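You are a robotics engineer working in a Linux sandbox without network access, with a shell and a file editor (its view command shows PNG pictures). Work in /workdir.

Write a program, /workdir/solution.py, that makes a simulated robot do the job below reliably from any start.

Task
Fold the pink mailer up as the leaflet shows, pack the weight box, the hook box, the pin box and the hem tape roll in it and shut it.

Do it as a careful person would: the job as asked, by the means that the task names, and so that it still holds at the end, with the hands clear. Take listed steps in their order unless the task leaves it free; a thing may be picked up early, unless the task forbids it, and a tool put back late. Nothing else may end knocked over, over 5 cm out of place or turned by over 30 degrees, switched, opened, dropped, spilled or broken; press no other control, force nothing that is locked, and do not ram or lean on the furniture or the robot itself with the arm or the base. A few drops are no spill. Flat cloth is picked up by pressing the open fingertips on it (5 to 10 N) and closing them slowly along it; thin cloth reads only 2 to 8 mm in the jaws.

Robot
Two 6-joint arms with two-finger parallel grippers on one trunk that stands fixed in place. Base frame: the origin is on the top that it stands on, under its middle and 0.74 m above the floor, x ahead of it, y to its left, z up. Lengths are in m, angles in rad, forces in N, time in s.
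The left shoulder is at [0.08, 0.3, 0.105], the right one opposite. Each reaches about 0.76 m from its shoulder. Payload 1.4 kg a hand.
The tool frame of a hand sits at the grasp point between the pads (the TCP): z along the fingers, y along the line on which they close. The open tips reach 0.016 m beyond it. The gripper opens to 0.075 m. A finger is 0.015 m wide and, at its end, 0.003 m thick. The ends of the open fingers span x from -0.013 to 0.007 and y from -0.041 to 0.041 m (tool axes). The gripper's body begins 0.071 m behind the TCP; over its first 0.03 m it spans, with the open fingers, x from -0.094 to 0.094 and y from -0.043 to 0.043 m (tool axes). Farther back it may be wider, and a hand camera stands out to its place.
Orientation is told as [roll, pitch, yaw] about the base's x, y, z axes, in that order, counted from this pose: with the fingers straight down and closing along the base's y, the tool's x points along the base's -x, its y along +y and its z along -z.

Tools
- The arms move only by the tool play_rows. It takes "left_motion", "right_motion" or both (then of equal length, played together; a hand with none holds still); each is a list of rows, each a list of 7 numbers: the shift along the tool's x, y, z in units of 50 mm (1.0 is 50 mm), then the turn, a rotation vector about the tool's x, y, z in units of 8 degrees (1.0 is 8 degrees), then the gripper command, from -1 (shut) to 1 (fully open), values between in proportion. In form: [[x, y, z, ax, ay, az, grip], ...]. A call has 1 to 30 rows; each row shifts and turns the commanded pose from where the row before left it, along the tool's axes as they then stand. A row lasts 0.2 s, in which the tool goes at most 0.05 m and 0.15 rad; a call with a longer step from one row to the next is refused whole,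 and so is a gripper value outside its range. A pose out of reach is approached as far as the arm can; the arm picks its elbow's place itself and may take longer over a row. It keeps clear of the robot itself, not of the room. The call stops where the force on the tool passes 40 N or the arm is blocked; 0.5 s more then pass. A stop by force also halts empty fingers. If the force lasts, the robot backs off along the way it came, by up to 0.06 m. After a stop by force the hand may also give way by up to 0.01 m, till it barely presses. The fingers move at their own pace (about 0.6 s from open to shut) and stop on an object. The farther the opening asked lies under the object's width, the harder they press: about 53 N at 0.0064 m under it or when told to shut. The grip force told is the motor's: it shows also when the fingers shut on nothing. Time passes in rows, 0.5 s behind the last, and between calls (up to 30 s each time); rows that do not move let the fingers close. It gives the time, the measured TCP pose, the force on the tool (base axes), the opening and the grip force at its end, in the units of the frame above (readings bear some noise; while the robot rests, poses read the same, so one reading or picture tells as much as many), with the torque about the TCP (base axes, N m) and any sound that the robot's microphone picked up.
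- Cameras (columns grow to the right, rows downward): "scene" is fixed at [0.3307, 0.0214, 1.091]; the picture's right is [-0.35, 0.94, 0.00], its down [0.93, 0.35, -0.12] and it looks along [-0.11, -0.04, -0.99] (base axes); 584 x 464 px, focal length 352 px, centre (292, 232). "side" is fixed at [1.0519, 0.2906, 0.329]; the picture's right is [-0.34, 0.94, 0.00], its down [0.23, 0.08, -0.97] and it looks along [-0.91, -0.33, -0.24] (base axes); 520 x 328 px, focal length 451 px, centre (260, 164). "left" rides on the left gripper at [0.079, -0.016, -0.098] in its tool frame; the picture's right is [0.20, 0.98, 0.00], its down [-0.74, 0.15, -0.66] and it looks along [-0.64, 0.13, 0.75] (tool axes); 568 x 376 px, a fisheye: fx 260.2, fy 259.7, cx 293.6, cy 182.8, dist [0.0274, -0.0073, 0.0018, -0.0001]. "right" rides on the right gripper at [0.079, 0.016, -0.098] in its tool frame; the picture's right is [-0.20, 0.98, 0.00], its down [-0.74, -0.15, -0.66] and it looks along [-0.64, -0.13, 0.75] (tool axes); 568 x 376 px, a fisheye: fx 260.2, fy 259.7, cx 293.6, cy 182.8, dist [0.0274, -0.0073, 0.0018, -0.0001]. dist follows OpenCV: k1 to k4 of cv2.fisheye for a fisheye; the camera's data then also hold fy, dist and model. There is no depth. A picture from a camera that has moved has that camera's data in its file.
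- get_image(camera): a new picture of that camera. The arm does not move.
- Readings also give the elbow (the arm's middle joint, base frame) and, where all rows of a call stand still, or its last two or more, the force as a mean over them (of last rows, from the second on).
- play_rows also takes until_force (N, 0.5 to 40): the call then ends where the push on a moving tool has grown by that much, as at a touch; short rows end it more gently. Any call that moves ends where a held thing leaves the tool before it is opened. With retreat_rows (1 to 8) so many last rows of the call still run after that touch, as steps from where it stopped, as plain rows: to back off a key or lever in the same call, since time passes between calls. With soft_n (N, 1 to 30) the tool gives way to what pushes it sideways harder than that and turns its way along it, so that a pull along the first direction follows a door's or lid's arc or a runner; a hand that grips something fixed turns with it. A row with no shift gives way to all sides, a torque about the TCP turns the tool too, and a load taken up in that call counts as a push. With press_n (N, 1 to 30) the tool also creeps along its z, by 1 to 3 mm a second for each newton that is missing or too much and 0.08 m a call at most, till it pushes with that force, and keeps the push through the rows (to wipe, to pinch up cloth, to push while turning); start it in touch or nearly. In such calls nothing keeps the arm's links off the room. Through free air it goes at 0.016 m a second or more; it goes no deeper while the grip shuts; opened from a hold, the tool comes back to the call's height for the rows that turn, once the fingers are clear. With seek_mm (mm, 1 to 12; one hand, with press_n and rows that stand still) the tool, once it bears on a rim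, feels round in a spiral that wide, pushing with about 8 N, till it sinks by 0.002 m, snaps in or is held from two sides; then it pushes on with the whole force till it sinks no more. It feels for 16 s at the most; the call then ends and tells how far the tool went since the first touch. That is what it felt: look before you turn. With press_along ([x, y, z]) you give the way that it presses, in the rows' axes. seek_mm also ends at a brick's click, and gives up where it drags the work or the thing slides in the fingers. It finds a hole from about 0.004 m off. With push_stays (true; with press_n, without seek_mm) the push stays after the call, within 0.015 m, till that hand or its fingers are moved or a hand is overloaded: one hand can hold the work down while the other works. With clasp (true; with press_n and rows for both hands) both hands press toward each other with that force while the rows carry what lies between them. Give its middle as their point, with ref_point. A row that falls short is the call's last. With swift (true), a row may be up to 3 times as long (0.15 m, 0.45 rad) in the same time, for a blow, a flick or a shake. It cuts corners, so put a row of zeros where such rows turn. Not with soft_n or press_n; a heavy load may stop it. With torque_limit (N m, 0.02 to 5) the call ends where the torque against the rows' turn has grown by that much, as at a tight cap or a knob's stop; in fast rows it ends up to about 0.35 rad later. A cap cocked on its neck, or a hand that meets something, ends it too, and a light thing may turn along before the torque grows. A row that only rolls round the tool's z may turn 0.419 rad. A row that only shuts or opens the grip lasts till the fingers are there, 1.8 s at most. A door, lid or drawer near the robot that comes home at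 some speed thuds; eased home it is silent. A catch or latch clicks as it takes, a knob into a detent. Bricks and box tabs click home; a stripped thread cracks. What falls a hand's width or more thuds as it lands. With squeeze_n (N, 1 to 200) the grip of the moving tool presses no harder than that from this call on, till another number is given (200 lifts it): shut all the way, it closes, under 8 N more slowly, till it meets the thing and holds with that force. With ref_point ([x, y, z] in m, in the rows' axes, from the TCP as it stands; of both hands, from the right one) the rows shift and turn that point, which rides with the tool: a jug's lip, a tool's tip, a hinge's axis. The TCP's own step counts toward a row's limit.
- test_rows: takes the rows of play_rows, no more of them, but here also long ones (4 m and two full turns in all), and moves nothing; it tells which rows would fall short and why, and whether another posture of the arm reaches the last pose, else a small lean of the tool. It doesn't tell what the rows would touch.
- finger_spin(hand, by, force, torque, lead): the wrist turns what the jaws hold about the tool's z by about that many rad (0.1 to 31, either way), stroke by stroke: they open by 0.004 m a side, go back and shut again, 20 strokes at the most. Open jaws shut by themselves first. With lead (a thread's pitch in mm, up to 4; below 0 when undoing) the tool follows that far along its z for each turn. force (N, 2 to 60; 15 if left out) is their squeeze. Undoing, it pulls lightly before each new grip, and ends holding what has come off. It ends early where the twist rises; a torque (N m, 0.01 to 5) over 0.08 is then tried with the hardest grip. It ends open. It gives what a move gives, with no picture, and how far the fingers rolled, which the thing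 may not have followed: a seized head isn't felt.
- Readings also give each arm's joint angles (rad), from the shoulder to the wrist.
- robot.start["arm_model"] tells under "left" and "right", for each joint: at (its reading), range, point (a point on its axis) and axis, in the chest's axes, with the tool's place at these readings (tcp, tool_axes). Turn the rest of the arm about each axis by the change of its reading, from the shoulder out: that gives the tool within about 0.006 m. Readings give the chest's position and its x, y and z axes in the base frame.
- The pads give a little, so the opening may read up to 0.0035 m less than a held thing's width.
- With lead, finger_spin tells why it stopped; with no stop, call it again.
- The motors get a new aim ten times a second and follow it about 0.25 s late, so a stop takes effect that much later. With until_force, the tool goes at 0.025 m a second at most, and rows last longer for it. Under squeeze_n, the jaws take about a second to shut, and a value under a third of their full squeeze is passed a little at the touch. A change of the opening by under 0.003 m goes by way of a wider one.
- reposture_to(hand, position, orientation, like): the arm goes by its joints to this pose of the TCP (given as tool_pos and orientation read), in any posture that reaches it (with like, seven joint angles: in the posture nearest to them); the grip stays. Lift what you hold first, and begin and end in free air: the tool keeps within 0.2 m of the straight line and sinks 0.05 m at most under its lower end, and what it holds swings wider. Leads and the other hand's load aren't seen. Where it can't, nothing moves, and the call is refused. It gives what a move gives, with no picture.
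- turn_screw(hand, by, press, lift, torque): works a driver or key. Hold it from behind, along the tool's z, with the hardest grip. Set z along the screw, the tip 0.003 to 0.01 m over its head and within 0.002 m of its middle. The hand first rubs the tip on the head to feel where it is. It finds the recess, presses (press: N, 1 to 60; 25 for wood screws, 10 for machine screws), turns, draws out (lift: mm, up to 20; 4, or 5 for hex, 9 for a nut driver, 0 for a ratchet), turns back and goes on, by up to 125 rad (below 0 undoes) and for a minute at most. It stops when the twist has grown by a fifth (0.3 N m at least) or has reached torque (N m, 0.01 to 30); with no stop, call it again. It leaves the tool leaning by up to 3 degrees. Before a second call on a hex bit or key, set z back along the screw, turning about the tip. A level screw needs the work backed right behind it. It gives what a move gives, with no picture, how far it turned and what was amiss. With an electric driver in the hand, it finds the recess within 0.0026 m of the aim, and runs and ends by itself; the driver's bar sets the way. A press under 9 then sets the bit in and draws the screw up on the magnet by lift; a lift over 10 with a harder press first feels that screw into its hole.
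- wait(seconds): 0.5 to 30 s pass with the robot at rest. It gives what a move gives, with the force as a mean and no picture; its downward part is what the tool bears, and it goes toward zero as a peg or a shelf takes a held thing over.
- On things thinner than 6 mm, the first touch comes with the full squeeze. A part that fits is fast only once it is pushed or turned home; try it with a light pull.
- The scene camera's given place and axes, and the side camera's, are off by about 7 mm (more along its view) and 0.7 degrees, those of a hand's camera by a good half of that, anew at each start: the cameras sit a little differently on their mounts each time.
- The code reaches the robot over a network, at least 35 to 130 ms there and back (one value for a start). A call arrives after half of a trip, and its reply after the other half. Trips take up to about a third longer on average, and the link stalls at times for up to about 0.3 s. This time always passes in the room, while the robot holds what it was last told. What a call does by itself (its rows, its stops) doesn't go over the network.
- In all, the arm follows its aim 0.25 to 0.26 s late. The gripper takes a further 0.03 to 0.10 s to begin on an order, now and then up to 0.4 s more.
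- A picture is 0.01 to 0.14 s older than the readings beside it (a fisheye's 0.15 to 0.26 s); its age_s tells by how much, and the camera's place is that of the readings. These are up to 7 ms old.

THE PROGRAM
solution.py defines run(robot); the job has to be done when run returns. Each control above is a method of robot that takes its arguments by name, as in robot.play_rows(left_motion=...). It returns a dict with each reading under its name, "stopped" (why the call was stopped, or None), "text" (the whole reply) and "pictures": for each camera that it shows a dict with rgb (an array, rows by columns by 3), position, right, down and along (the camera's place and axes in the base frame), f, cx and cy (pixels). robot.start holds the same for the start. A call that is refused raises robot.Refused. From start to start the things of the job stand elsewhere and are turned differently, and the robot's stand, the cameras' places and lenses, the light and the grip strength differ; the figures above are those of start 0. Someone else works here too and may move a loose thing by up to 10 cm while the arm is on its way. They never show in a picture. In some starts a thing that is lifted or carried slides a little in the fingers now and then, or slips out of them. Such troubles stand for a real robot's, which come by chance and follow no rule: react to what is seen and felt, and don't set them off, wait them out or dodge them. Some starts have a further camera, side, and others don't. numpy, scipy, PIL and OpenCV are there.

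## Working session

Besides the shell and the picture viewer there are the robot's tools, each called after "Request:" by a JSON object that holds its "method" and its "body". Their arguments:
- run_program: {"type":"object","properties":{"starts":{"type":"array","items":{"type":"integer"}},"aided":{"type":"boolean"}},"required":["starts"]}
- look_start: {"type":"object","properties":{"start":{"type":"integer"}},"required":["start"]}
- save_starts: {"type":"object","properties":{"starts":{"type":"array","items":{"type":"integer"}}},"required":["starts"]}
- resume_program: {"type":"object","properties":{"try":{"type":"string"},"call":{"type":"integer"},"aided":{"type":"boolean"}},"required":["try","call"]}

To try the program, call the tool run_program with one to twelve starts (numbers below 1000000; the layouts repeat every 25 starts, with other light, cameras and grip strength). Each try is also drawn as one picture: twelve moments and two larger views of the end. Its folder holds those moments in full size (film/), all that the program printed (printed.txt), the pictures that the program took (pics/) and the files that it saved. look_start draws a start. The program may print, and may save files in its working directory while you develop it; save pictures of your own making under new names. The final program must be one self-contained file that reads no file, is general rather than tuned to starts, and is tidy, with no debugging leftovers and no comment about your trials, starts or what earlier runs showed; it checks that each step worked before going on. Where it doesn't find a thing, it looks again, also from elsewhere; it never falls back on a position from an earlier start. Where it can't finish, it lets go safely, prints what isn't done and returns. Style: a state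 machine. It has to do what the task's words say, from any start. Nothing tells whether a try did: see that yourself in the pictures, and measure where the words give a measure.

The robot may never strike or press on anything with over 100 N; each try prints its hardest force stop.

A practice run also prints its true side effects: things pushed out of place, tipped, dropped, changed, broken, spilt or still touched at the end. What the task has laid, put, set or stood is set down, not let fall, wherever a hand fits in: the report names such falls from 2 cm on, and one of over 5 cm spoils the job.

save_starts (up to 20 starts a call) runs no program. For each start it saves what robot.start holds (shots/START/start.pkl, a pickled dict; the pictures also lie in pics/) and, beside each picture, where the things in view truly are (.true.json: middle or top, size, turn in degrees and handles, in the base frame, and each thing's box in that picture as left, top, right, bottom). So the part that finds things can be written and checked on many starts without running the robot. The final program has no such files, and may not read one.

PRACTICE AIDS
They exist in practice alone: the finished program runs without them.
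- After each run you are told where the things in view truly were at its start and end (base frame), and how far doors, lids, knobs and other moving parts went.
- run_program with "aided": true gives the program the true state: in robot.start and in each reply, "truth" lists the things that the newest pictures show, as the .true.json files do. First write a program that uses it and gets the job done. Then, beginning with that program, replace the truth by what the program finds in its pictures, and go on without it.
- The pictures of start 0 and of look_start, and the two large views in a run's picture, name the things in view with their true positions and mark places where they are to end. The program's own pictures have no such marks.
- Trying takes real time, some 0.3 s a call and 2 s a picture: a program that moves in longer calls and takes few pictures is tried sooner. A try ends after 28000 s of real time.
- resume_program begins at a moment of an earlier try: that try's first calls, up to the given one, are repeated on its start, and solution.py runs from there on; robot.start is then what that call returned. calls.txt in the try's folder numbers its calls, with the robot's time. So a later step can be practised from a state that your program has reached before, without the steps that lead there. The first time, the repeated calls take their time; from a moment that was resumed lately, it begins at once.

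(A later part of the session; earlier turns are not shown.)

```bash
cd /workdir/src; cat g_job.py
```

```text
# ---------------------------------------------------------------- the job

WATCH_POSE = {side: Frame(lean(60 * m, 40, -100 * m), (340, -290 * m, 200)) for side, m in MIRROR.items()}
REGRIP = 60.0
DWELL = 8.0
EAR_IN = 62.0


class Job:
    def __init__(self, robot):
        self.rig = Rig(robot)
        self.eyes = Eyes(self.rig)
        self.mailer = self.edge = self.tray = self.hold = None
        self.outcomes, self.fixed = [], {}
        self.notions, self.packed, self.locked = {}, [], []
        self.last_held, self.stations = None, {}
        self.surveyed = self.swept = False

    @property
    def shape(self):
        return self.mailer.moved(Frame())

    @property
    def room(self):
        return [(self.edge, vec(-2000, 0, -100), vec(2000, 2000, 0)), self.tray] + FEET

    def angle(self, crease):
        return self.mailer.angles[crease]

    def go(self, side, pose, gap=0.0):
        self.eyes.inform_arm(side)
        self.rig.travel(side, pose, gap, self.room + self.mailer.blocks())

    def park(self, side):
        if np.linalg.norm(self.rig.told[side].pose.p - WATCH_POSE[side].p) > 5:
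            self.go(side, WATCH_POSE[side], self.rig.told[side].gap)

    def withdraw(self, side, distance=40.0):
        told = self.rig.told[side]
        self.rig.move(side, [Aim(told.pose, told.gap), Aim(backed(side, told.pose, distance), told.gap, 20)])

    def stroke(self, stages, alike=False):
        """The way through the stages from where the mailer lies, clear of the other arm as it stands."""
        stroke = Stroke(self.rig, stages, self.mailer.frame, self.room, self.rig.balls(OTHER[stages[0].side]), alike)
        print('   stroke', stroke.side, round(stroke.cost), stroke.note)  #DEV
        return stroke

    def refer(self, side, aims, panel='floor', most=30.0):
        """Look with a hand's camera, and return its aims carried along to where a panel is now seen."""
        before = self.mailer.panel_frames()[panel]
        self.look(side)
        change = self.mailer.panel_frames()[panel] @ before.inverse()
        if max(np.linalg.norm(change(aim.pose.p) - aim.pose.p) for aim in aims) > most:
            raise Trouble('the mailer has moved')
        return [aim.moved(change) for aim in aims]

    def enter(self, side, aims, panel='floor'):
        """Bring a hand to the first aim of a stroke; returns the aims as the hand's camera corrects them from there."""
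        self.go(side, aims[0].pose, aims[0].gap)
        return self.refer(side, aims, panel)

    def press(self, side, aims):
        """Set the shut fingertips down at the first of some aims and bear on the card; returns the corrected aims."""
        _, *aims = self.enter(side, [Aim(Frame(p=EZ * 21) @ aims[0].pose, 0)] + aims)
        down = Frame(p=-EZ * 8) @ aims[0].pose
        self.rig.move(side, [Aim(down, 0, SLOW), Aim(down, 0, SLOW, aims[0].push[2] * EZ)])
        return aims

    # ---- looking

    def viewpoints(self, side, count=6):
        """Hand poses, as unlike each other as may be, from which the camera sees much of the blank."""
        random, rim = self.rig.random, card_rims(self.mailer)
        axes = ANY_AXES[random.integers(len(ANY_AXES), size=2500)]
        places = random.uniform((140, -200, 80), (400, 200, 180), (len(axes), 3))
        joints, room = solve_joints(side, axes, places)
        joints = joints[room > 0.25]
        things, robot = self.rig.clearance(side, joints, FULL_GAP, self.room, self.rig.balls(OTHER[side]))
        joints = joints[(things > 55) & (robot > 65)]
        showing = np.array([self.eyes.showing(side, tool_frame(side, q), rim) for q in joints])
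        joints = joints[showing > np.percentile(showing, 60)] * vec(2, 1, 1, 1, 1, 0.7)
        chosen = [self.rig.joints(side) * vec(2, 1, 1, 1, 1, 0.7)]
        for _ in range(count):
            chosen.append(joints[np.linalg.norm(joints[:, None] - chosen, axis=2).min(1).argmax()])
        return [tool_frame(side, q / vec(2, 1, 1, 1, 1, 0.7)) for q in sorted(chosen[1:], key=lambda q: q[5])]

    def survey(self):
        """Find the blank, learn from it how the cameras and joints err, and then find the table's edge and the tray."""
        scenes, views = [self.eyes.take('scene')], []
        found = self.eyes.search(scenes[0], Mailer(Frame(p=EX * 250)), range(0, 360, 8), 550)
        self.mailer = self.eyes.fit(scenes, [found], np.r_[12, 12, 5, [0] * len(CREASES)])
        self.edge = find_edge(scenes, self.mailer.frame)
        self.tray = Frame(), vec(-800, -800, 0), vec(800, 800, 26)
        for side in SIDES:
            for number, pose in enumerate(self.viewpoints(side)):
                self.rig.travel(side, pose, FULL_GAP, self.room, 40)
                self.rig.rest()
                views.append(self.eyes.take(side))
                if side == 'left' and number % 2:
                    scenes.append(self.eyes.take('scene'))
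            self.rig.travel(side, WATCH_POSE[side], FULL_GAP, self.room, 40)
        scenes.append(self.eyes.take('scene'))
        if self.eyes.moved(scenes[0], scenes[-1], self.mailer):
            raise Trouble('the blank has moved')
        self.mailer = self.eyes.calibrate(scenes[:1] + views, self.mailer)
        for scene in scenes[1:]:
            scene.place = scenes[0].place
        self.edge = find_edge(scenes, self.mailer.frame)
        self.survey_tray(scenes)
        self.surveyed = True

    def survey_tray(self, scenes):
        self.tray = find_tray(scenes, EX * 250, 650)
        for name in NOTIONS.keys() - self.packed:
            self.spot(name, scenes, self.tray[0].p, 150)

    def expect(self, angles):
        """Note a fold that is about to be made; it may come off wholly, in part or not at all."""
        self.outcomes = [{name: share * angle + (1 - share) * self.angle(name) for name, angle in angles.items()}
                         for share in (1, 0.5, 0)]

    def look(self, *hands, shift=8.0, loose=()):
        """Bring what is known of the mailer up to date, with the scene camera and those of both hands or of one.

        `loose` creases may have sprung back. Returns the scene picture.
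        """
        known, outcomes, self.outcomes = self.mailer.folded(self.fixed), self.outcomes or [{}], []
        guesses = [known.folded(angles) for angles in outcomes]
        doubts = [20 if name in outcomes[0] or name in loose else 1.2 if name in self.fixed
                  else 5 if abs(known.angles[name]) > 10 else 3 for name in CREASES]
        contents = [np.r_[known.frame(vec(x, y, 14)), 22] for x in range(-66, 67, 22) for y in (-32, 0, 32) if self.packed]
        pictures = [self.eyes.take('scene', contents)] + [self.eyes.take(side) for side in hands or SIDES]
        doubt = np.r_[shift, shift, shift / 2.5, doubts]
        self.mailer = self.eyes.track(pictures, guesses, doubt)
        self.mailer = self.eyes.reconsider(pictures, self.mailer, self.surprises(), doubt)
        for picture in pictures[1:]:
            self.eyes.inform_arm(picture.camera, self.eyes.stray(picture))
        return pictures[0]

    def surprises(self):
        """Ways in which the ears and flaps at the box's open ends may have sprung back or been missed."""
        ends = [side for side in SIDES if side not in self.locked and self.angle('back wall') > 30]
        flaps = [dict(zip(flap_parts(side), angles)) for side in ends for angles in FLAP_MISHAPS
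                 if np.abs(np.subtract(angles, [self.angle(part) for part in flap_parts(side)])).sum() > 30]
        return flaps + [{ear: angle} for side in ends for ear in end_parts(side)[3:] for angle in (-35, 0, 40)
                        if self.angle(ear) >= EAR_IN and self.angle(f'{side} outer wall') < 22]

    def inside(self, point):
        """Whether a point lies over the box's floor."""
        return (np.abs(self.mailer.frame.local(point)[:2]) < (HALF_LENGTH, HALF_WIDTH)).all()

    def standing(self, point):
        """The point dropped onto what is under it."""
        on_tray = (np.abs(self.tray[0].local(point)[:2]) < self.tray[2][:2]).all()
        return np.r_[point[:2], TRAY_FLOOR if on_tray else CARD if self.inside(point) else 0]

    def spot(self, name, pictures, near, reach):
        """Note where a thing stands, if the pictures show it within reach of a point."""
        frame = NOTIONS[name].find(pictures, self.standing(near), reach)
        if frame is not None and self.standing(frame.p)[2] != frame.p[2]:
            frame = NOTIONS[name].find(pictures, self.standing(frame.p), 20)
        if frame is not None:
            self.notions[name] = frame
        return frame is not None

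    def hunt(self, name, side):
        """Look for a thing with a hand's camera and with the scene's, from one place after another."""
        tray, box = self.tray[0].p, self.mailer.frame.p
        for place in [self.last_held] * (self.last_held is not None) + [tray, (tray + box) / 2, box]:
            away = place - BASE[side]
            heading, reach = np.degrees(np.arctan2(away[1], away[0])), np.clip(np.linalg.norm(away) - 110, 220, 370)
            self.go(side, Frame(lean(heading, 12, heading + 180), BASE[side] + unit(away) * reach + EZ * 175), FULL_GAP)
            if self.spot(name, [self.eyes.take(side)], place, 170) or self.spot(name, [self.eyes.take('scene')], place, 330):
                return
        raise Trouble(f'the {name} is not to be seen')

    # ---- where to work

    def crowding(self, centres, yaw, packing=False, passing=False):
        """How badly the mailer would fit at each centre: clear of the tray and the robot, and safe on the table.

        For `packing`, a hand needs room over the tray, and a lane between the lid and its arm's foot.
        In `passing`, the mailer may stray from its way, so the tray gets a wider berth.
        """
        turned, shape = Frame.flat(0, 0, yaw), self.shape
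        points = turned(shape.rim_points()) + centres[:, None]
        raised = points[:, points[0, :, 2] > 6]
        robot = np.minimum(np.linalg.norm(raised[..., :2], axis=-1).min(1) - POST_RADIUS, block_gaps(raised, 0, FEET))
        tray = block_gaps(points * [1, 1, not packing], 35 * packing, [self.tray])
        inside = np.min([self.edge.local(centres + turned(point))[:, 1] - least
                         for point, least in ((vec(0, -20, 0), 36), (shape.balance(), 32), (vec(0, HALF_WIDTH, 0), 4))], 0)
        lane = np.linalg.norm((centres + turned(vec(-137, 110, 0)) - BASE['left']), axis=1) if packing else np.inf
        handle = np.linalg.norm(centres + turned(vec(0, -HALF_WIDTH, 0)), axis=1)
        return (shortfall(robot, 28, 3) + shortfall(tray, 14 + 18 * passing, 2.5 + 2 * (packing or passing)) + shortfall(inside, 0, 2)
                + shortfall(lane, 410, 14) + shortfall(handle, 145, 5))

    def effort(self, stages, frame):
        """How cramped, at best, a stroke is that takes the same choice in each stage."""
        return sum(stage.rate(self.rig, frame, self.room)[1] for stage in stages).min()

    def station(self, usual, tasks, later=(), packing=False):
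        """The place, near the usual one, where the hands have most room; and the strokes of the first task there.

        A task is the worker's stages, whether it takes the same choice in each, and the holder's stages.
        Room for `later` stages is welcome, but the mailer can be moved again for them.
        """
        here = self.mailer.frame
        grid = np.mgrid[-100:101:20, -160:161:20, 0:1].reshape(3, -1).T + vec(*usual[:2], 0)
        yaws = usual[2] + np.arange(-60, 61, 15)
        places = np.vstack([[*here.p[:2], usual[2] + wrap(here.yaw - usual[2])]] + [grid + EZ * yaw for yaw in yaws])
        priors = np.hstack([self.crowding(here.p[None], here.yaw, packing) / 2]
                           + [self.crowding(grid, yaw, packing) for yaw in yaws])
        priors[1:] += 8 + (((places[1:] - usual) / vec(35, 45, 15)) ** 2).sum(1)
        hopes, best = priors.copy(), (np.inf,)
        for tried in range(160):
            k = hopes.argmin()
            if best[0] < hopes[k] + 12 * (len(tasks) + len(later)) + 4 * max(0, tried - 50):
                break
            frame, strokes = Frame.flat(*places[k]) if k else here, []
            try:
                for stages, alike, holding in tasks:
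                    strokes.append(Stroke(self.rig, stages, frame, self.room, None, alike))
                    if holding and priors[k] + strokes[-1].cost < best[0]:
                        strokes.append(Stroke(self.rig, holding, frame, self.room, strokes[-1].balls(), True))
                cost = sum(stroke.cost for stroke in strokes) + sum(min(40, self.effort(stages, frame)) for stages in later)
            except Trouble:
                cost = np.inf
            best = min(best, (priors[k] + cost, frame, strokes), key=lambda choice: choice[0])
            near = np.maximum(0, 1 - np.linalg.norm((places - places[k]) / vec(55, 55, 30), axis=1))
            hopes = np.maximum(hopes, priors + min(cost, 0.7 * best[0], 150) * near)
            hopes[k] = np.inf
        if best[0] > 500:
            raise Trouble('there is no room for the hands')
        print('   station', tried, round(best[0]), best[1].p[:2], round(best[1].yaw % 360), [round(s.cost) for s in best[2]])  #DEV
        return best[1], *best[2][:2]

    def way_to(self, goal):
        """Places through which the mailer can slide and turn to a goal."""
        start = self.mailer.frame
        if goal is start:
            return [start]
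        sweep = (goal.yaw - start.yaw + 120) % 360 - 120
        count = int(max(abs(sweep) / 6.5, np.linalg.norm(goal.p - start.p) / 18)) + 2
        yaws = start.yaw + np.linspace(0, sweep, count)[1:-1]
        grid = np.mgrid[-140:141:10, -140:141:10, 0:1].reshape(3, -1).T + goal.p
        grid = grid[self.edge.local(grid)[:, 1] > 34]
        costs = [self.crowding(grid, yaw, passing=True) + ((grid - goal.p) ** 2).sum(1) / 120 ** 2 for yaw in yaws]
        chain, _ = cheapest_chain([start.p[None]] + [grid] * len(yaws) + [goal.p[None]],
                                  [np.zeros(1), *costs, np.zeros(1)], 1 / 14)
        print('   way', round(_))  #DEV
        return [start] + [Frame.flat(*grid[k, :2], yaw) for k, yaw in zip(chain[1:], yaws)] + [goal]

    # ---- holding and carrying

    def take_hold(self, side, grip):
        """Pinch a panel and bring it to the grip's slope."""
        pose = grip.found(self.mailer)
        _, aim = self.enter(side, [Aim(backed(side, pose, 48), grip.wide), Aim(pose, grip.wide, 12)], grip.panel)
        pose = at_tip(pose.R, aim.pose(TIP))
        self.rig.move(side, [Aim(pose, grip.wide, 12)] + [Aim(pose, gap) for gap in (grip.wide - 15, 20, 10, 0, 0)], loose=True)
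        self.hold = (side, grip)
        if 'ear' not in grip.panel:
            self.rig.move(side, [Aim(self.mailer.frame @ grip.pose, 0, 6)], loose=True)
        if self.rig.gap(side) < 1:
            raise Trouble(f'the fingers missed the {grip.panel}')
        if 'ear' not in grip.panel:
< truncated lines 269-536 >
...t is still in the fingers."""
        notion = NOTIONS[name]
        self.look(side)
        down = self.mailer.frame @ place @ grip
        if np.linalg.norm((OVER @ down).p - self.rig.told[side].pose.p) > 25:
            self.go(side, OVER @ down, notion.shut)
        self.run(side, [Aim(OVER @ down, notion.shut), Aim(Frame(p=EZ * 10) @ down, notion.shut, 12),
                        Aim(down, notion.shut, SLOW)])
        if abs(self.rig.gap(side) - notion.width) > 5:
            raise Slipped(f'the {name} has left the fingers')

    def transfer(self, name, side, place):
        """Pick a thing up and set it down at a place in the mailer's frame; if the way is barred, put it back."""
        notion = NOTIONS[name]
        grip, pose = self.approach(name, side, self.mailer.frame @ place)
        way = self.carrying_way(name, side, pose, grip, self.mailer.frame @ place)
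        self.pick_up(name, side, pose)
        try:
            self.run(side, way)
            self.lower(name, side, grip, place)
        except Trouble as trouble:
            here = self.rig.pose(side)
            self.last_held = here(TIP) * [1, 1, 0]
            if not isinstance(trouble, Slipped) and abs(self.rig.gap(side) - notion.width) < 5:
                nearest = np.argmin([np.linalg.norm((aim.pose.p - here.p)[:2]) for aim in way])
                self.run(side, way[nearest::-1] + [Aim(pose, notion.shut, SLOW)])
                self.last_held = pose(TIP) * [1, 1, 0]
            raise
        down = self.rig.told[side].pose
        self.rig.move(side, [Aim(down, notion.width + 6)] * 3 + [Aim(OVER @ down, notion.width + 6, 14)])
        self.notions[name], self.last_held = self.mailer.frame @ place, None

    def pack(self, name, side='left'):
        self.let_go()
        self.park(OTHER[side])
        if name not in self.notions:
            self.hunt(name, side)
        if not self.inside(self.notions[name].p):
            if self.choose_grip(name, side, self.mailer.frame @ NOTIONS[name].place)[0] > 150:
                self.transfer(name, side, self.mailer.frame.inverse() @ self.halfway(name, side))
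            self.transfer(name, side, NOTIONS[name].place)
            self.spot(name, [self.eyes.take(side)], self.notions[name].p, 130)
        if not self.inside(self.notions[name].p):
            raise Trouble(f'the {name} has not stayed in the box')
        del self.notions[name]
        self.packed.append(name)

    def make_room(self, side='left'):
        self.run(side, self.enter(side, self.stroke(sweep_stages(side, self.shape), True).aims))
        self.swept = True
        self.look()

    # ---- shutting

    def move_box(self, purpose, usual, tasks, later=()):
        """Slide the folded box to where the tasks can be done, unless they can where it stands."""
        goal, *_ = self.station(usual, [(stages, True, None) for stages in tasks], later, purpose == 'packing')
        if goal is not self.mailer.frame:
            self.bring(self.handle(goal), goal)
        self.let_go()
        self.stations[purpose] = goal

    def handle(self, goal):
        """The grips on that wall of the folded box by which it is best slid to a goal."""
        def cost(grips, handicap):
            rated = [[gripping(side, grips, self.shape).rate(self.rig, frame, self.room)[1] for frame in (self.mailer.frame, goal)]
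                     for side in SIDES]
            return np.sum(rated, 1).min() + handicap - REGRIP * bool(self.hold and self.hold[1] in grips)

        print('   handle', [np.round(cost(*c)).item() for c in ((END_GRIPS['left'], 0), (END_GRIPS['right'], 20), (FRONT_GRIPS, 40))])  #DEV
        return min((END_GRIPS['left'], 0), (END_GRIPS['right'], 20), (FRONT_GRIPS, 40), key=lambda choice: cost(*choice))[0]

    def stands_for(self, purpose):
        """Whether the box is still about where it was to be set for a purpose."""
        if purpose not in self.stations:
            return False
        off = self.stations[purpose].inverse() @ self.mailer.frame
        return np.linalg.norm(off.p) < 55 and abs(off.yaw) < 22

    def move_to_pack(self):
        with suppress(Trouble):
            self.survey_tray([self.eyes.take('scene')])
        tasks = [placing_stages('left', notion, notion.place, self.shape.blocks()) for notion in NOTIONS.values()]
        self.move_box('packing', vec(255, -20, 240), tasks + [sweep_stages('left', self.shape)])

    def move_to_finish(self):
        """Set the box where the lid's remaining folds can be made; it creeps toward its front with each wing."""
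        open_wings = [side for side in SIDES if self.angle(f'{side} lid wing') < 50]
        later = self.shape.folded(dict.fromkeys(WINGS, 88)).moved(Frame(p=-EY * 11 * len(open_wings)))
        holding = [self.tuck_holding(OTHER[side]) for side in open_wings]
        closing = [tuck_stages(later, 'right')] * (self.angle('tuck flap') < 35) + [shut_stages(later.folded(CREASED), 'right')]
        self.move_box('shutting', vec(275, 0, 270), holding or closing, closing if holding else ())

    def handier(self, stages_of):
        """The hand that has more room for a stroke on the lid; if neither has enough, the box is set elsewhere first."""
        self.let_go()
        costs = {side: handicap + self.effort(stages_of(self.shape, side), self.mailer.frame)
                 for side, handicap in zip(SIDES, (200, 0))}
        print('   handier', {side: np.round(cost).item() for side, cost in costs.items()})  #DEV
        if min(costs.values()) < 450:
            return min(costs, key=costs.get)
        self.move_to_finish()
        return 'right'

    def tuck_holding(self, side):
        return [finding(side, TUCK_GRIPS[side], self.shape), gripping(side, TUCK_GRIPS[side], self.shape)]

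    def hold_lid(self, side):
        """Stand the lid upright by its tuck flap, clear of the hand that will fold a wing, and bear down on it.

        The springy lid shoves the box forward, so the hand goes after it.
        """
        holder = OTHER[side]
        self.let_go()
        if self.effort(self.tuck_holding(holder), self.mailer.frame) > 200:
            self.move_to_finish()
        self.park(side)
        shape = self.shape.folded(TUCK_GRIPS[holder][0].angles)
        work = Stroke(self.rig, wing_stages(shape, side), self.mailer.frame, self.room)
        hold = Stroke(self.rig, self.tuck_holding(holder), self.mailer.frame, self.room, work.balls(), True)
        print('   hold', round(hold.cost), hold.note)  #DEV
        grip = TUCK_GRIPS[holder][hold.chain[0]]
        self.take_hold(holder, grip)
        for _ in range(3):
            upright = self.mailer.frame @ Frame(p=-EY * 4) @ grip.pose
            self.rig.move(holder, [Aim(self.rig.told[holder].pose, 0, push=-EZ * PIN), Aim(upright, 0, SLOW, -EZ * PIN)])
            self.look(loose=('lid', 'tuck flap'))
            if self.angle('lid') > -6:
                break

    def fold_wing(self, side):
        holder = OTHER[side]
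        self.hold_lid(side)
        held, push = self.rig.pose(holder), self.rig.push_for(holder, self.rig.lag(holder)) - EZ * PIN
        wing = f'{side} lid wing'
        angles = wing_angles(self.angle(wing))
        _, *aims = self.enter(side, self.stroke(wing_stages(self.shape, side)).aims, 'lid')
        for number, angle in enumerate(angles):
            aim = aims.pop(0)
            self.expect({wing: angle})
            self.rig.follow([{side: aim, holder: Aim(held, 0, push=push - aim.push / 2)}], holder, 4)
            if number % 2 and number < len(angles) - 1:
                aims = self.refer(side, aims, 'lid')
        self.rig.rest(4)
        for aim in aims:
            self.together({side: aim, holder: Aim(held, 0, push=push)})
        self.outcomes = [{wing: angle} for angle in (88, 44, 0)]
        self.look()

    def crease_tuck(self):
        side = self.handier(tuck_stages)
        self.park(OTHER[side])
        aims = self.stroke(tuck_stages(self.shape, side), True).aims
        first = self.shape.folded(dict(zip(('lid', 'tuck flap'), TUCK_STOPS[0]))).moved(self.mailer.frame)
        shift = (self.mailer.panel_frames()['tuck flap'] @ first.panel_frames()['tuck flap'].inverse())(aims[0].pose(TIP))
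        pose = at_tip(aims[0].pose.R, shift)
        before = self.mailer.frame
        _, pinch = self.enter(side, [Aim(backed(side, pose, 48), 40), Aim(pose, 40, 12)], 'tuck flap')
        pose, aims = at_tip(pose.R, pinch.pose(TIP)), [aim.moved(self.mailer.frame @ before.inverse()) for aim in aims]
        self.rig.move(side, [Aim(pose, 40, 12)] + [Aim(pose, gap) for gap in (20, 10, 0, 0)])
        if self.rig.gap(side) < 1:
            raise Trouble('the fingers missed the tuck flap')
        self.expect(CREASED)
        self.run(side, [Aim(aim.pose, 0, 8, aim.push) for aim in aims[:-1]])
        last = aims[-2].pose
        self.rig.move(side, [Aim(last, 0)] + [Aim(last, 36)] * 3 + aims[-1:])
        self.look(shift=12)

    def shut(self):
        """One hand leads the tuck flap in and presses the lid home; the other keeps the box from sliding away."""
        side = self.handier(shut_stages)
        holder, count = OTHER[side], len(TUCKING) + len(HOMING)
        self.park(holder)
        work = self.stroke(shut_stages(self.shape, side), True)
        before, first = self.mailer.frame, work.aims[0]
        aims = self.enter(side, [Aim(reachable(side, first.pose.R, first.pose(TIP) + EZ * 24), first.gap)] + work.aims)
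        self.run(side, aims[1:-count])
        self.mailer = self.mailer.folded(dict(zip(('lid', 'tuck flap'), LOWERING[-1])))
        self.look(loose=('lid', 'tuck flap'))
        aims = [aim.moved(self.mailer.frame @ before.inverse()) for aim in work.aims]
        hold = Stroke(self.rig, backstop_stages(self.shape, holder), self.mailer.frame, self.room,
                      work.balls(slice(-count - 1, None)))
        print('   backstop', round(hold.cost), hold.note)  #DEV
        near, behind = self.enter(holder, hold.aims)
        self.run(holder, [Aim(behind.pose, 0, 6)])
        self.expect({'lid': 91, 'tuck flap': 88})
        stages = [{side: Aim(aim.pose, aim.gap, 5, aim.push), holder: Aim(behind.pose, 0, 5, -aim.push * [0.7, 0.7, 0])}
                  for aim in aims[-count:]]
        self.rig.follow(stages[:-2])
        for stage in stages[-2:]:
            self.together(stage)
        self.rig.rest(DWELL)
        self.together({side: Aim(Frame(p=EZ * 30) @ aims[-1].pose, aims[-1].gap), holder: near})
        self.look()

    def clear_hands(self):
        """Let go of whatever is held, draw both hands back and bring them to where they watch."""
        self.hold = None
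        for side in SIDES:
            told = self.rig.told[side]
            if np.linalg.norm(told.pose.p - WATCH_POSE[side].p) > 40:
                self.rig.move(side, [Aim(told.pose, told.gap)] + [Aim(told.pose, min(FULL_GAP, self.rig.gap(side) + 24))] * 3,
                              loose=True, squeeze_n=200)
                self.withdraw(side, 50)
        self.look(shift=20, loose=('front wall', 'back wall', 'lid'))
        for side in SIDES:
            self.park(side)
        self.look()

    def recover(self):
        """Clear the hands, trying anew if an arm is held up on its way."""
        for _ in range(3 * (self.tray is not None)):
            with suppress(Trouble):
                return self.clear_hands()


# ---------------------------------------------------------------- the state machine

class State:
    """A step of the job: how to do it, how to tell that it is done, and the earlier steps that must still hold."""

    def __init__(self, name, act, done, needs=()):
        self.name, self.act, self.done, self.needs = name, act, done, needs
        self.tries = 0


def states_of(job):
    def folded(crease, least):
        return lambda: job.angle(crease) >= least

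    def ear(side, wall, usual):
        name = f'{side} {wall} ear'
        return State(f'fold in the {name}', lambda: job.fold_ear(name, usual),
                     lambda: side in job.locked or job.angle(name) >= EAR_IN)

    def flap(side, usual):
        return State(f'roll in the {side} wall', lambda: job.fold_flap(side, usual), lambda: side in job.locked,
                     [f'fold in the {end} {wall} ear' for end in SIDES for wall in ('front', 'back')])

    def packing(name):
        return State(f'pack the {name}', lambda: job.pack(name), lambda: name in job.packed, ['set the box near the tray'])

    def wing(side):
        name = f'{side} lid wing'
        return State(f'fold the {name}', lambda: job.fold_wing(side),
                     lambda: job.angle(name) >= (70 if job.angle('tuck flap') < 35 else 50), ['set the box between the arms'])

    return [
        State('survey the table', job.survey, lambda: job.surveyed),
        State('fold up the front wall', job.raise_front_wall, folded('front wall', 72)),
        State('fold up the back wall', job.raise_back_wall, folded('back wall', 52)),
        ear('right', 'front', vec(240, -55, 275)), ear('right', 'back', vec(230, -55, 270)),
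        ear('left', 'front', vec(250, -75, 270)), ear('left', 'back', vec(250, -75, 270)),
        flap('left', vec(250, -85, 270)), flap('right', vec(230, 10, 285)),
        State('set the box near the tray', job.move_to_pack, lambda: job.stands_for('packing')),
        packing('weight box'), packing('hook box'),
        State('push the first two boxes back', job.make_room, lambda: job.swept),
        packing('pin box'), packing('hem tape roll'),
        State('set the box between the arms', job.move_to_finish, lambda: job.stands_for('shutting')),
        wing('right'), wing('left'),
        State('fold the tuck flap', job.crease_tuck, folded('tuck flap', 35)),
        State('shut the lid', job.shut, lambda: job.angle('lid') >= 84 and job.angle('tuck flap') >= 78,
              ['fold the right lid wing', 'fold the left lid wing', 'fold the tuck flap']),
    ]


def work_through(job, states, most_tries=4):
    """Go from state to state; returns those that are not done."""
    numbers, number = {state.name: number for number, state in enumerate(states)}, 0
    while number < len(states):
        state = states[number]
        lapsed = [numbers[name] for name in state.needs if not states[numbers[name]].done()]
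        if state.done():
            number += 1
        elif lapsed:
            number = min(lapsed)
        elif state.tries == most_tries:
            break
        else:
            state.tries += 1
            print(state.name)
            try:
                state.act()
            except Trouble as trouble:
                print(f'  {trouble}')
                job.recover()
    return states[number:]


def run(robot):
    job = Job(robot)
    try:
        undone = work_through(job, states_of(job))
    finally:
        job.recover()
    print('Not done: ' + '; '.join(state.name for state in undone) if undone else 'The mailer is packed and shut.')
```

```bash
cd /workdir/src; sed -n 265,540p g_job.py
```

```text
            self.rig.move(side, [Aim(self.mailer.frame @ grip.pose, 0, 6)], loose=True)
        if self.rig.gap(side) < 1:
            raise Trouble(f'the fingers missed the {grip.panel}')
        if 'ear' not in grip.panel:
            self.mailer = self.mailer.folded(grip.angles)
        self.look(shift=12)

    def carry(self, frames):
        side = self.hold[0]
        held = self.mailer.frame.inverse() @ self.rig.told[side].pose
        raised = [Aim(Frame(p=EZ * 2) @ frame @ held, 0, 18) for frame in frames]
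        self.rig.move(side, raised + [Aim(frames[-1] @ held, 0)])
        self.mailer = self.mailer.moved(frames[-1])

    def let_go(self):
        if self.hold:
            (side, grip), self.hold = self.hold, None
            pose = self.rig.told[side].pose
            self.rig.move(side, [Aim(pose, 0)] + [Aim(pose, 40)] * 3 + [Aim(backed(side, pose, 50), 40, 20)])
            self.look(loose=[grip.panel, 'lid'] if 'tuck' in grip.panel else [grip.panel] * (grip.panel not in self.fixed))

    def legs(self, grips, frames, last_side, others):
        """Holds and the stretches of the way that they carry, with few changes of grip.

        The last hold may be asked to be a given hand's, and to keep clear of the other arm's postures.
        """
        holds = [(side, grip) for side in SIDES for grip in grips]
        stages = [gripping(side, grips, self.shape) for side in SIDES]
        costs = [np.hstack([stage.rate(self.rig, frame, self.room)[1] for stage in stages]) for frame in frames]
        ahead = np.hstack([stage.rate(self.rig, frames[-1], self.room, others)[1]
                           + (0 if last_side in (stage.side, None) else np.inf) for stage in stages])
        choices = []
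        for cost in costs[::-1]:
            best = (ahead + cost).argmin()
            changed = REGRIP + ahead[best] + cost[best]
            choices.insert(0, (best, changed < ahead))
            ahead = cost + np.minimum(changed, ahead)
        now, legs = holds.index(self.hold) if self.hold in holds else None, []
        for frame, (best, change) in zip(frames, choices):
            if legs:
                legs[-1][1].append(frame)
            if now is None or change[now]:
                now = best
            if not legs or legs[-1][0] != holds[now]:
                legs.append((holds[now], [frame]))
        print('   legs', np.round(ahead.min()), [(s, describe(g.pose.R), g.pose(TIP).round().tolist(), len(f)) for (s, g), f in legs])  #DEV
        return legs

    def bring(self, grips, goal, last_side=None, others=None):
        """Slide and turn the mailer to a goal, and keep hold of it."""
        for hold, stretch in self.legs(grips, self.way_to(goal), last_side, others):
            if hold != self.hold:
                self.let_go()
                self.park(OTHER[hold[0]])
                self.take_hold(*hold)
            if len(stretch) > 1:
                self.park(OTHER[hold[0]])
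                self.carry(stretch)
                scene = self.look(shift=15)
                with suppress(Trouble):
                    self.tray = find_tray([scene], self.tray[0].p, 120, 0.56)

    # ---- the folds

    def drag_to_edge(self):
        """Slide the blank till the front wall juts out over the table's edge."""
        here, base = self.edge.local(self.mailer.frame.p), self.edge.local(BASE['right'])
        goal = self.edge(vec(max(here[0], base[0] + 207), HALF_WIDTH + 8, 0))
        for _ in range(4):
            frame = self.mailer.frame
            shift = frame.local(goal)
            if np.linalg.norm(shift) < 9:
                return
            points = BALANCE + unit(shift) * 60 + EZ * CARD + np.outer((0, 1), shift)
            push = unit(shift) * 10 * FRICTION - EZ * 7
            stages = [pressing('left', point, self.shape.blocks(), push) for point in points]
            first, last = self.press('left', self.stroke(stages).aims)
            way, gone = frame.R @ unit(shift), 0.0
            while (goal - self.mailer.frame.p) @ way > 4 and self.mailer.frame.local(first.pose(TIP) + way * gone)[1] > -58:
                stride = min(40, 1.3 * (goal - self.mailer.frame.p) @ way + 3)
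                gone += stride
                R = between(first.pose, last.pose, min(1, gone / np.linalg.norm(shift))).R
                self.rig.move('left', [Aim(self.rig.told['left'].pose, 0, push=first.push),
                                       Aim(at_tip(R, first.pose(TIP) + way * gone - EZ * 8), 0, 6, first.push)])
                self.mailer = self.mailer.moved(Frame(p=way * 0.75 * stride) @ self.mailer.frame)
                self.look('right', shift=12)
            self.rig.move('left', [Aim(self.rig.told['left'].pose, 0, push=-EZ * 3)])
            self.withdraw('left', 30)
            self.look()
        raise Trouble('the blank does not slide to the edge')

    def fold_wall(self, wall):
        """The left hand pins the floor while the right hand pushes the wall over, then presses it down to set it."""
        stages, holding = wall_stages(self.shape, wall)
        self.park('right')
        work = Stroke(self.rig, stages, self.mailer.frame, self.room)
        hold = Stroke(self.rig, [holding], self.mailer.frame, self.room, work.balls(slice(4, -3)))
        print('   press', round(hold.cost), hold.note)  #DEV
        self.press('left', hold.aims)
        aims = self.enter('right', self.stroke(stages).aims)
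        self.expect({wall: 70, 'lid': -28} if wall == 'back wall' else {wall: 90, 'left front ear': -35, 'right front ear': -35})
        self.run('right', aims[1:-3])
        self.rig.rest(DWELL)
        self.run('right', aims[-3:])
        self.withdraw('left', 70)
        self.look()

    def raise_front_wall(self):
        self.drag_to_edge()
        self.fold_wall('front wall')

    def raise_back_wall(self):
        stages, holding = wall_stages(self.shape, 'back wall')
        goal, *_ = self.station(vec(215, -75, 230), [(stages, False, [holding])])
        self.bring(FRONT_GRIPS + STEEP_GRIPS, goal)
        self.let_go()
        self.fold_wall('back wall')

    def fold_ear(self, ear, usual):
        side = ear.split()[0]
        holding = gripping(OTHER[side], FRONT_GRIPS, self.shape)
        goal, work, _ = self.station(usual, [(ear_stages(self.shape, ear), False, [holding])])
        self.bring(FRONT_GRIPS, goal, OTHER[side], work.balls())
        aims = self.enter(side, self.stroke(ear_stages(self.shape, ear)).aims, PANELS[ear].parent)
        self.expect({ear: 88})
        self.run(side, aims[1:-2])
        self.rig.rest(2.5)
        self.run(side, aims[-2:])
        self.look(loose=[PANELS[ear].parent])
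        if 'front' in ear:
            self.park(side)
            self.look(side, loose=[ear])

    def hold_for_flap(self, side, usual):
        """Hold the box by its far end where a side flap can be rolled in.

        Returns what gives the holder's aim as it rolls the box, and as it lets the back wall yield to the flap's top.
        """
        holder = OTHER[side]
        first = holder not in self.locked
        grips = EAR_GRIPS[holder] if first else END_GRIPS[holder]
        straight = self.shape.folded({'back wall': 91})
        holds = [finding(holder, grips, state, -EZ * PIN) for state in (straight, straight.moved(rolled(side, 10)))]
        goal, work, hold = self.station(usual, [(flap_stages(straight, side, flap_stops(straight, side)), False, holds)])
        if first and goal is not self.mailer.frame:
            self.bring(FRONT_GRIPS, goal)
            goal = self.mailer.frame
        self.bring([grips[hold.chain[0]]] if first else grips, goal, holder, work.balls())
        mailer, panel = self.mailer, self.hold[1].panel
        held = mailer.panel_frames()[panel].inverse() @ self.rig.told[holder].pose

        def holding(roll=0, yielding=False):
            state = mailer.folded({'back wall': 89 if yielding else 91}).moved(mailer.frame @ rolled(side, roll))
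            return Aim(state.panel_frames()[panel] @ held, 0, STEADY, -EZ * (3 if yielding else PIN))

        return holding

    def fold_flap(self, side, usual):
        """Roll a side flap in, going on from as far as it has come."""
        holder, holding, parts = OTHER[side], self.hold_for_flap(side, usual), flap_parts(side)
        if min(self.angle(ear) for ear in end_parts(side)[3:]) < EAR_IN - 15:
            raise Trouble('an ear stands out')
        self.rig.move(holder, [holding()])
        self.mailer = self.mailer.folded({'back wall': 88.5})
        stops = flap_stops(self.shape, side)
        aims = self.enter(side, self.stroke(flap_stages(self.shape, side, stops)).aims)
        for stop in stops:
            self.outcomes = [dict(zip(parts, angles)) for angles in FLAP_MISHAPS]
            self.together({side: aims.pop(0), holder: holding(stop[0], stop[2] > 80)})
            if stop == RAISING[-1]:
                self.outcomes = [dict(zip(parts, stop[1:4])), dict(zip(parts, (8, 90, 8)))]
                self.mailer = self.mailer.folded({ear: max(88, self.angle(ear)) for ear in end_parts(side)[3:]})
                aims = self.refer(side, aims, most=60)
        self.seat_tabs(side)
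        if self.rig.clicks:
            self.locked.append(side)
            self.fixed.update({**dict.fromkeys(end_parts(side), 89.6), 'front wall': 86.5, 'back wall': 88.5})
            self.outcomes, self.rig.clicks = [], 0
        self.look(shift=12)

    def seat_tabs(self, side):
        """With the fingers astride a rolled wall, squeeze it upright, then draw its tabs into their slots.

        The grip for that must be light enough to slide down the outer wall.
        """
        told = self.rig.told[side]
        self.rig.move(side, [Aim(told.pose, gap, SLOW, -EZ) for gap in (*np.arange(told.gap - 8, 8, -5), 6, 6, 6)], loose=True)
        if self.rig.gap(side) > 12.5:
            raise Trouble('the wall does not close up between the fingers')
        high = Frame(p=EZ * (28 - self.rig.pose(side)(TIP)[2])) @ self.rig.pose(side)
        for squeeze in (10, 7, 11, 5):
            if not self.rig.clicks:
                self.rig.move(side, [Aim(self.rig.pose(side), 16)] * 3 + [Aim(high, 16, 6)], loose=True)
                self.rig.move(side, [Aim(high, 0)] * 6, loose=True, squeeze_n=squeeze)
            if not self.rig.clicks:
                low = Frame(p=-EZ * 8) @ self.rig.pose(side)
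                self.rig.move(side, [Aim(low, 0, SLOW, -EZ * force) for force in (6, 12, 16, 16)], loose=True)
        self.rig.move(side, [Aim(self.rig.pose(side), gap) for gap in (0, 22, 22, 22)], loose=True, squeeze_n=200)
        self.withdraw(side, 85)

    def together(self, aims):
        self.rig.play(self.rig.paired_rows(aims), True)

    def run(self, side, aims):
        self.rig.move(side, aims)

    # ---- packing

    def obstacles(self, name):
        """The card and the loose things other than one."""
        return self.mailer.blocks() + [NOTIONS[other].block(place) for other, place in self.notions.items() if other != name]

    def choose_grip(self, name, side, place):
        """How cramped it is at best to pick a thing up and set it at a place; and the turn of its frame and the grip for that."""
        notion, others, blocks = NOTIONS[name], self.rig.balls(OTHER[side]), self.obstacles(name)
        grips, bare = notion.grips(), [block for block in self.room if block is not self.tray]
        placing = sum(stage.rate(self.rig, Frame(), self.room, others)[1]
                      for stage in placing_stages(side, notion, place, blocks))
        turns = [Frame.flat(0, 0, yaw) for yaw in range(0, 360, 20 if notion.round else 180)]
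        picking = [hand_stage(side, [self.notions[name] @ turned @ grip for grip in grips], blocks, notion.wide)
                   .rate(self.rig, Frame(), bare, others)[1] for turned in turns]
        costs = np.array(picking) + placing + [(grip.R[2, 0] * 4) ** 2 for grip in grips]
        turned, grip = np.unravel_index(costs.argmin(), costs.shape)
        print('   grip', name, costs.min().round(), describe(self.notions[name].R @ turns[turned].R @ grips[grip].R))  #DEV
        return costs.min(), turns[turned], grips[grip]

    def halfway(self, name, side):
        """A free place on the table, in easy reach, at which a thing can be gripped anew."""
        here, base = self.notions[name], BASE[side]
        swings = [about(EZ, degrees) for degrees in range(-40, 41, 10)]
        places = [Frame(R @ here.R, base + R @ unit((here.p - base) * [1, 1, 0]) * reach)
                  for R in swings for reach in range(240, 400, 25)]
        centres = np.array([place.p for place in places])
        gaps = np.minimum(block_gaps(centres[:, None] * [1, 1, 0] + np.outer((15, 60, 120), EZ), 0,
                                     self.obstacles(name) + self.room[1:]), self.edge.local(centres)[:, 1])
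        return places[(np.minimum(gaps, 90) - np.linalg.norm(centres - here.p, axis=1) / 20).argmax()]

    def approach(self, name, side, place):
        """Bring the open hand over a thing, going after it if it has moved; returns the grip and the pose for it."""
        for _ in range(3):
            cost, turned, grip = self.choose_grip(name, side, place)
            if cost > 400:
                raise Trouble(f'the {name} is out of reach')
            expected = self.notions.pop(name) @ turned
            self.go(side, backed(side, expected @ grip, 60), NOTIONS[name].wide)
            if not self.spot(name, [self.eyes.take(side)], expected.p, 120):
                raise Trouble(f'the {name} is no longer where it was')
            off = expected.inverse() @ self.notions[name]
            swing = 0 if NOTIONS[name].round else wrap(2 * off.yaw) / 2
            print('   seen', off.p, round(swing), round(NOTIONS[name].score, 2))  #DEV
            if np.linalg.norm(off.p) < 15 and abs(swing) < 15:
                return grip, expected @ Frame(about(EZ, swing), off.p) @ grip
        raise Trouble(f'the hand does not get over the {name}')

    def pick_up(self, name, side, pose):
        notion = NOTIONS[name]
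        self.rig.move(side, [Aim(backed(side, pose, 30), notion.wide), Aim(pose, notion.wide, 8)] + [Aim(pose, notion.shut)] * 4)
        self.last_held = self.notions.pop(name).p
        if abs(self.rig.gap(side) - notion.width) > 5:
            raise Trouble(f'the fingers missed the {name}')

    def carrying_way(self, name, side, pose, grip, place):
        """Aims that carry a thing, low and slowly, from where it is gripped to above a place."""
        notion, lifted = NOTIONS[name], reachable(side, pose.R, pose(TIP) + EZ * 36)
        blocks = self.obstacles(name) + self.mailer.halo(WINGS + ('lid', 'tuck flap'), 14)
        stages = carrying_stages(side, lifted, OVER @ place @ grip, grip.local(notion.outline()), notion.width, blocks)
        way = Stroke(self.rig, stages, Frame(), self.room, self.rig.balls(OTHER[side]), steadiness=3)
        print('   carry', round(way.cost), [round(aim.pose(TIP)[2]) for aim in way.aims])  #DEV
        return [Aim(aim.pose, notion.shut, 15) for aim in way.aims]

    def lower(self, name, side, grip, place):
        """Lower a thing that hangs above a place in the mailer's frame, and make sure that it is still in the fingers."""
        notion = NOTIONS[name]
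        self.look(side)
        down = self.mailer.frame @ place @ grip
        if np.linalg.norm((OVER @ down).p - self.rig.told[side].pose.p) > 25:
```

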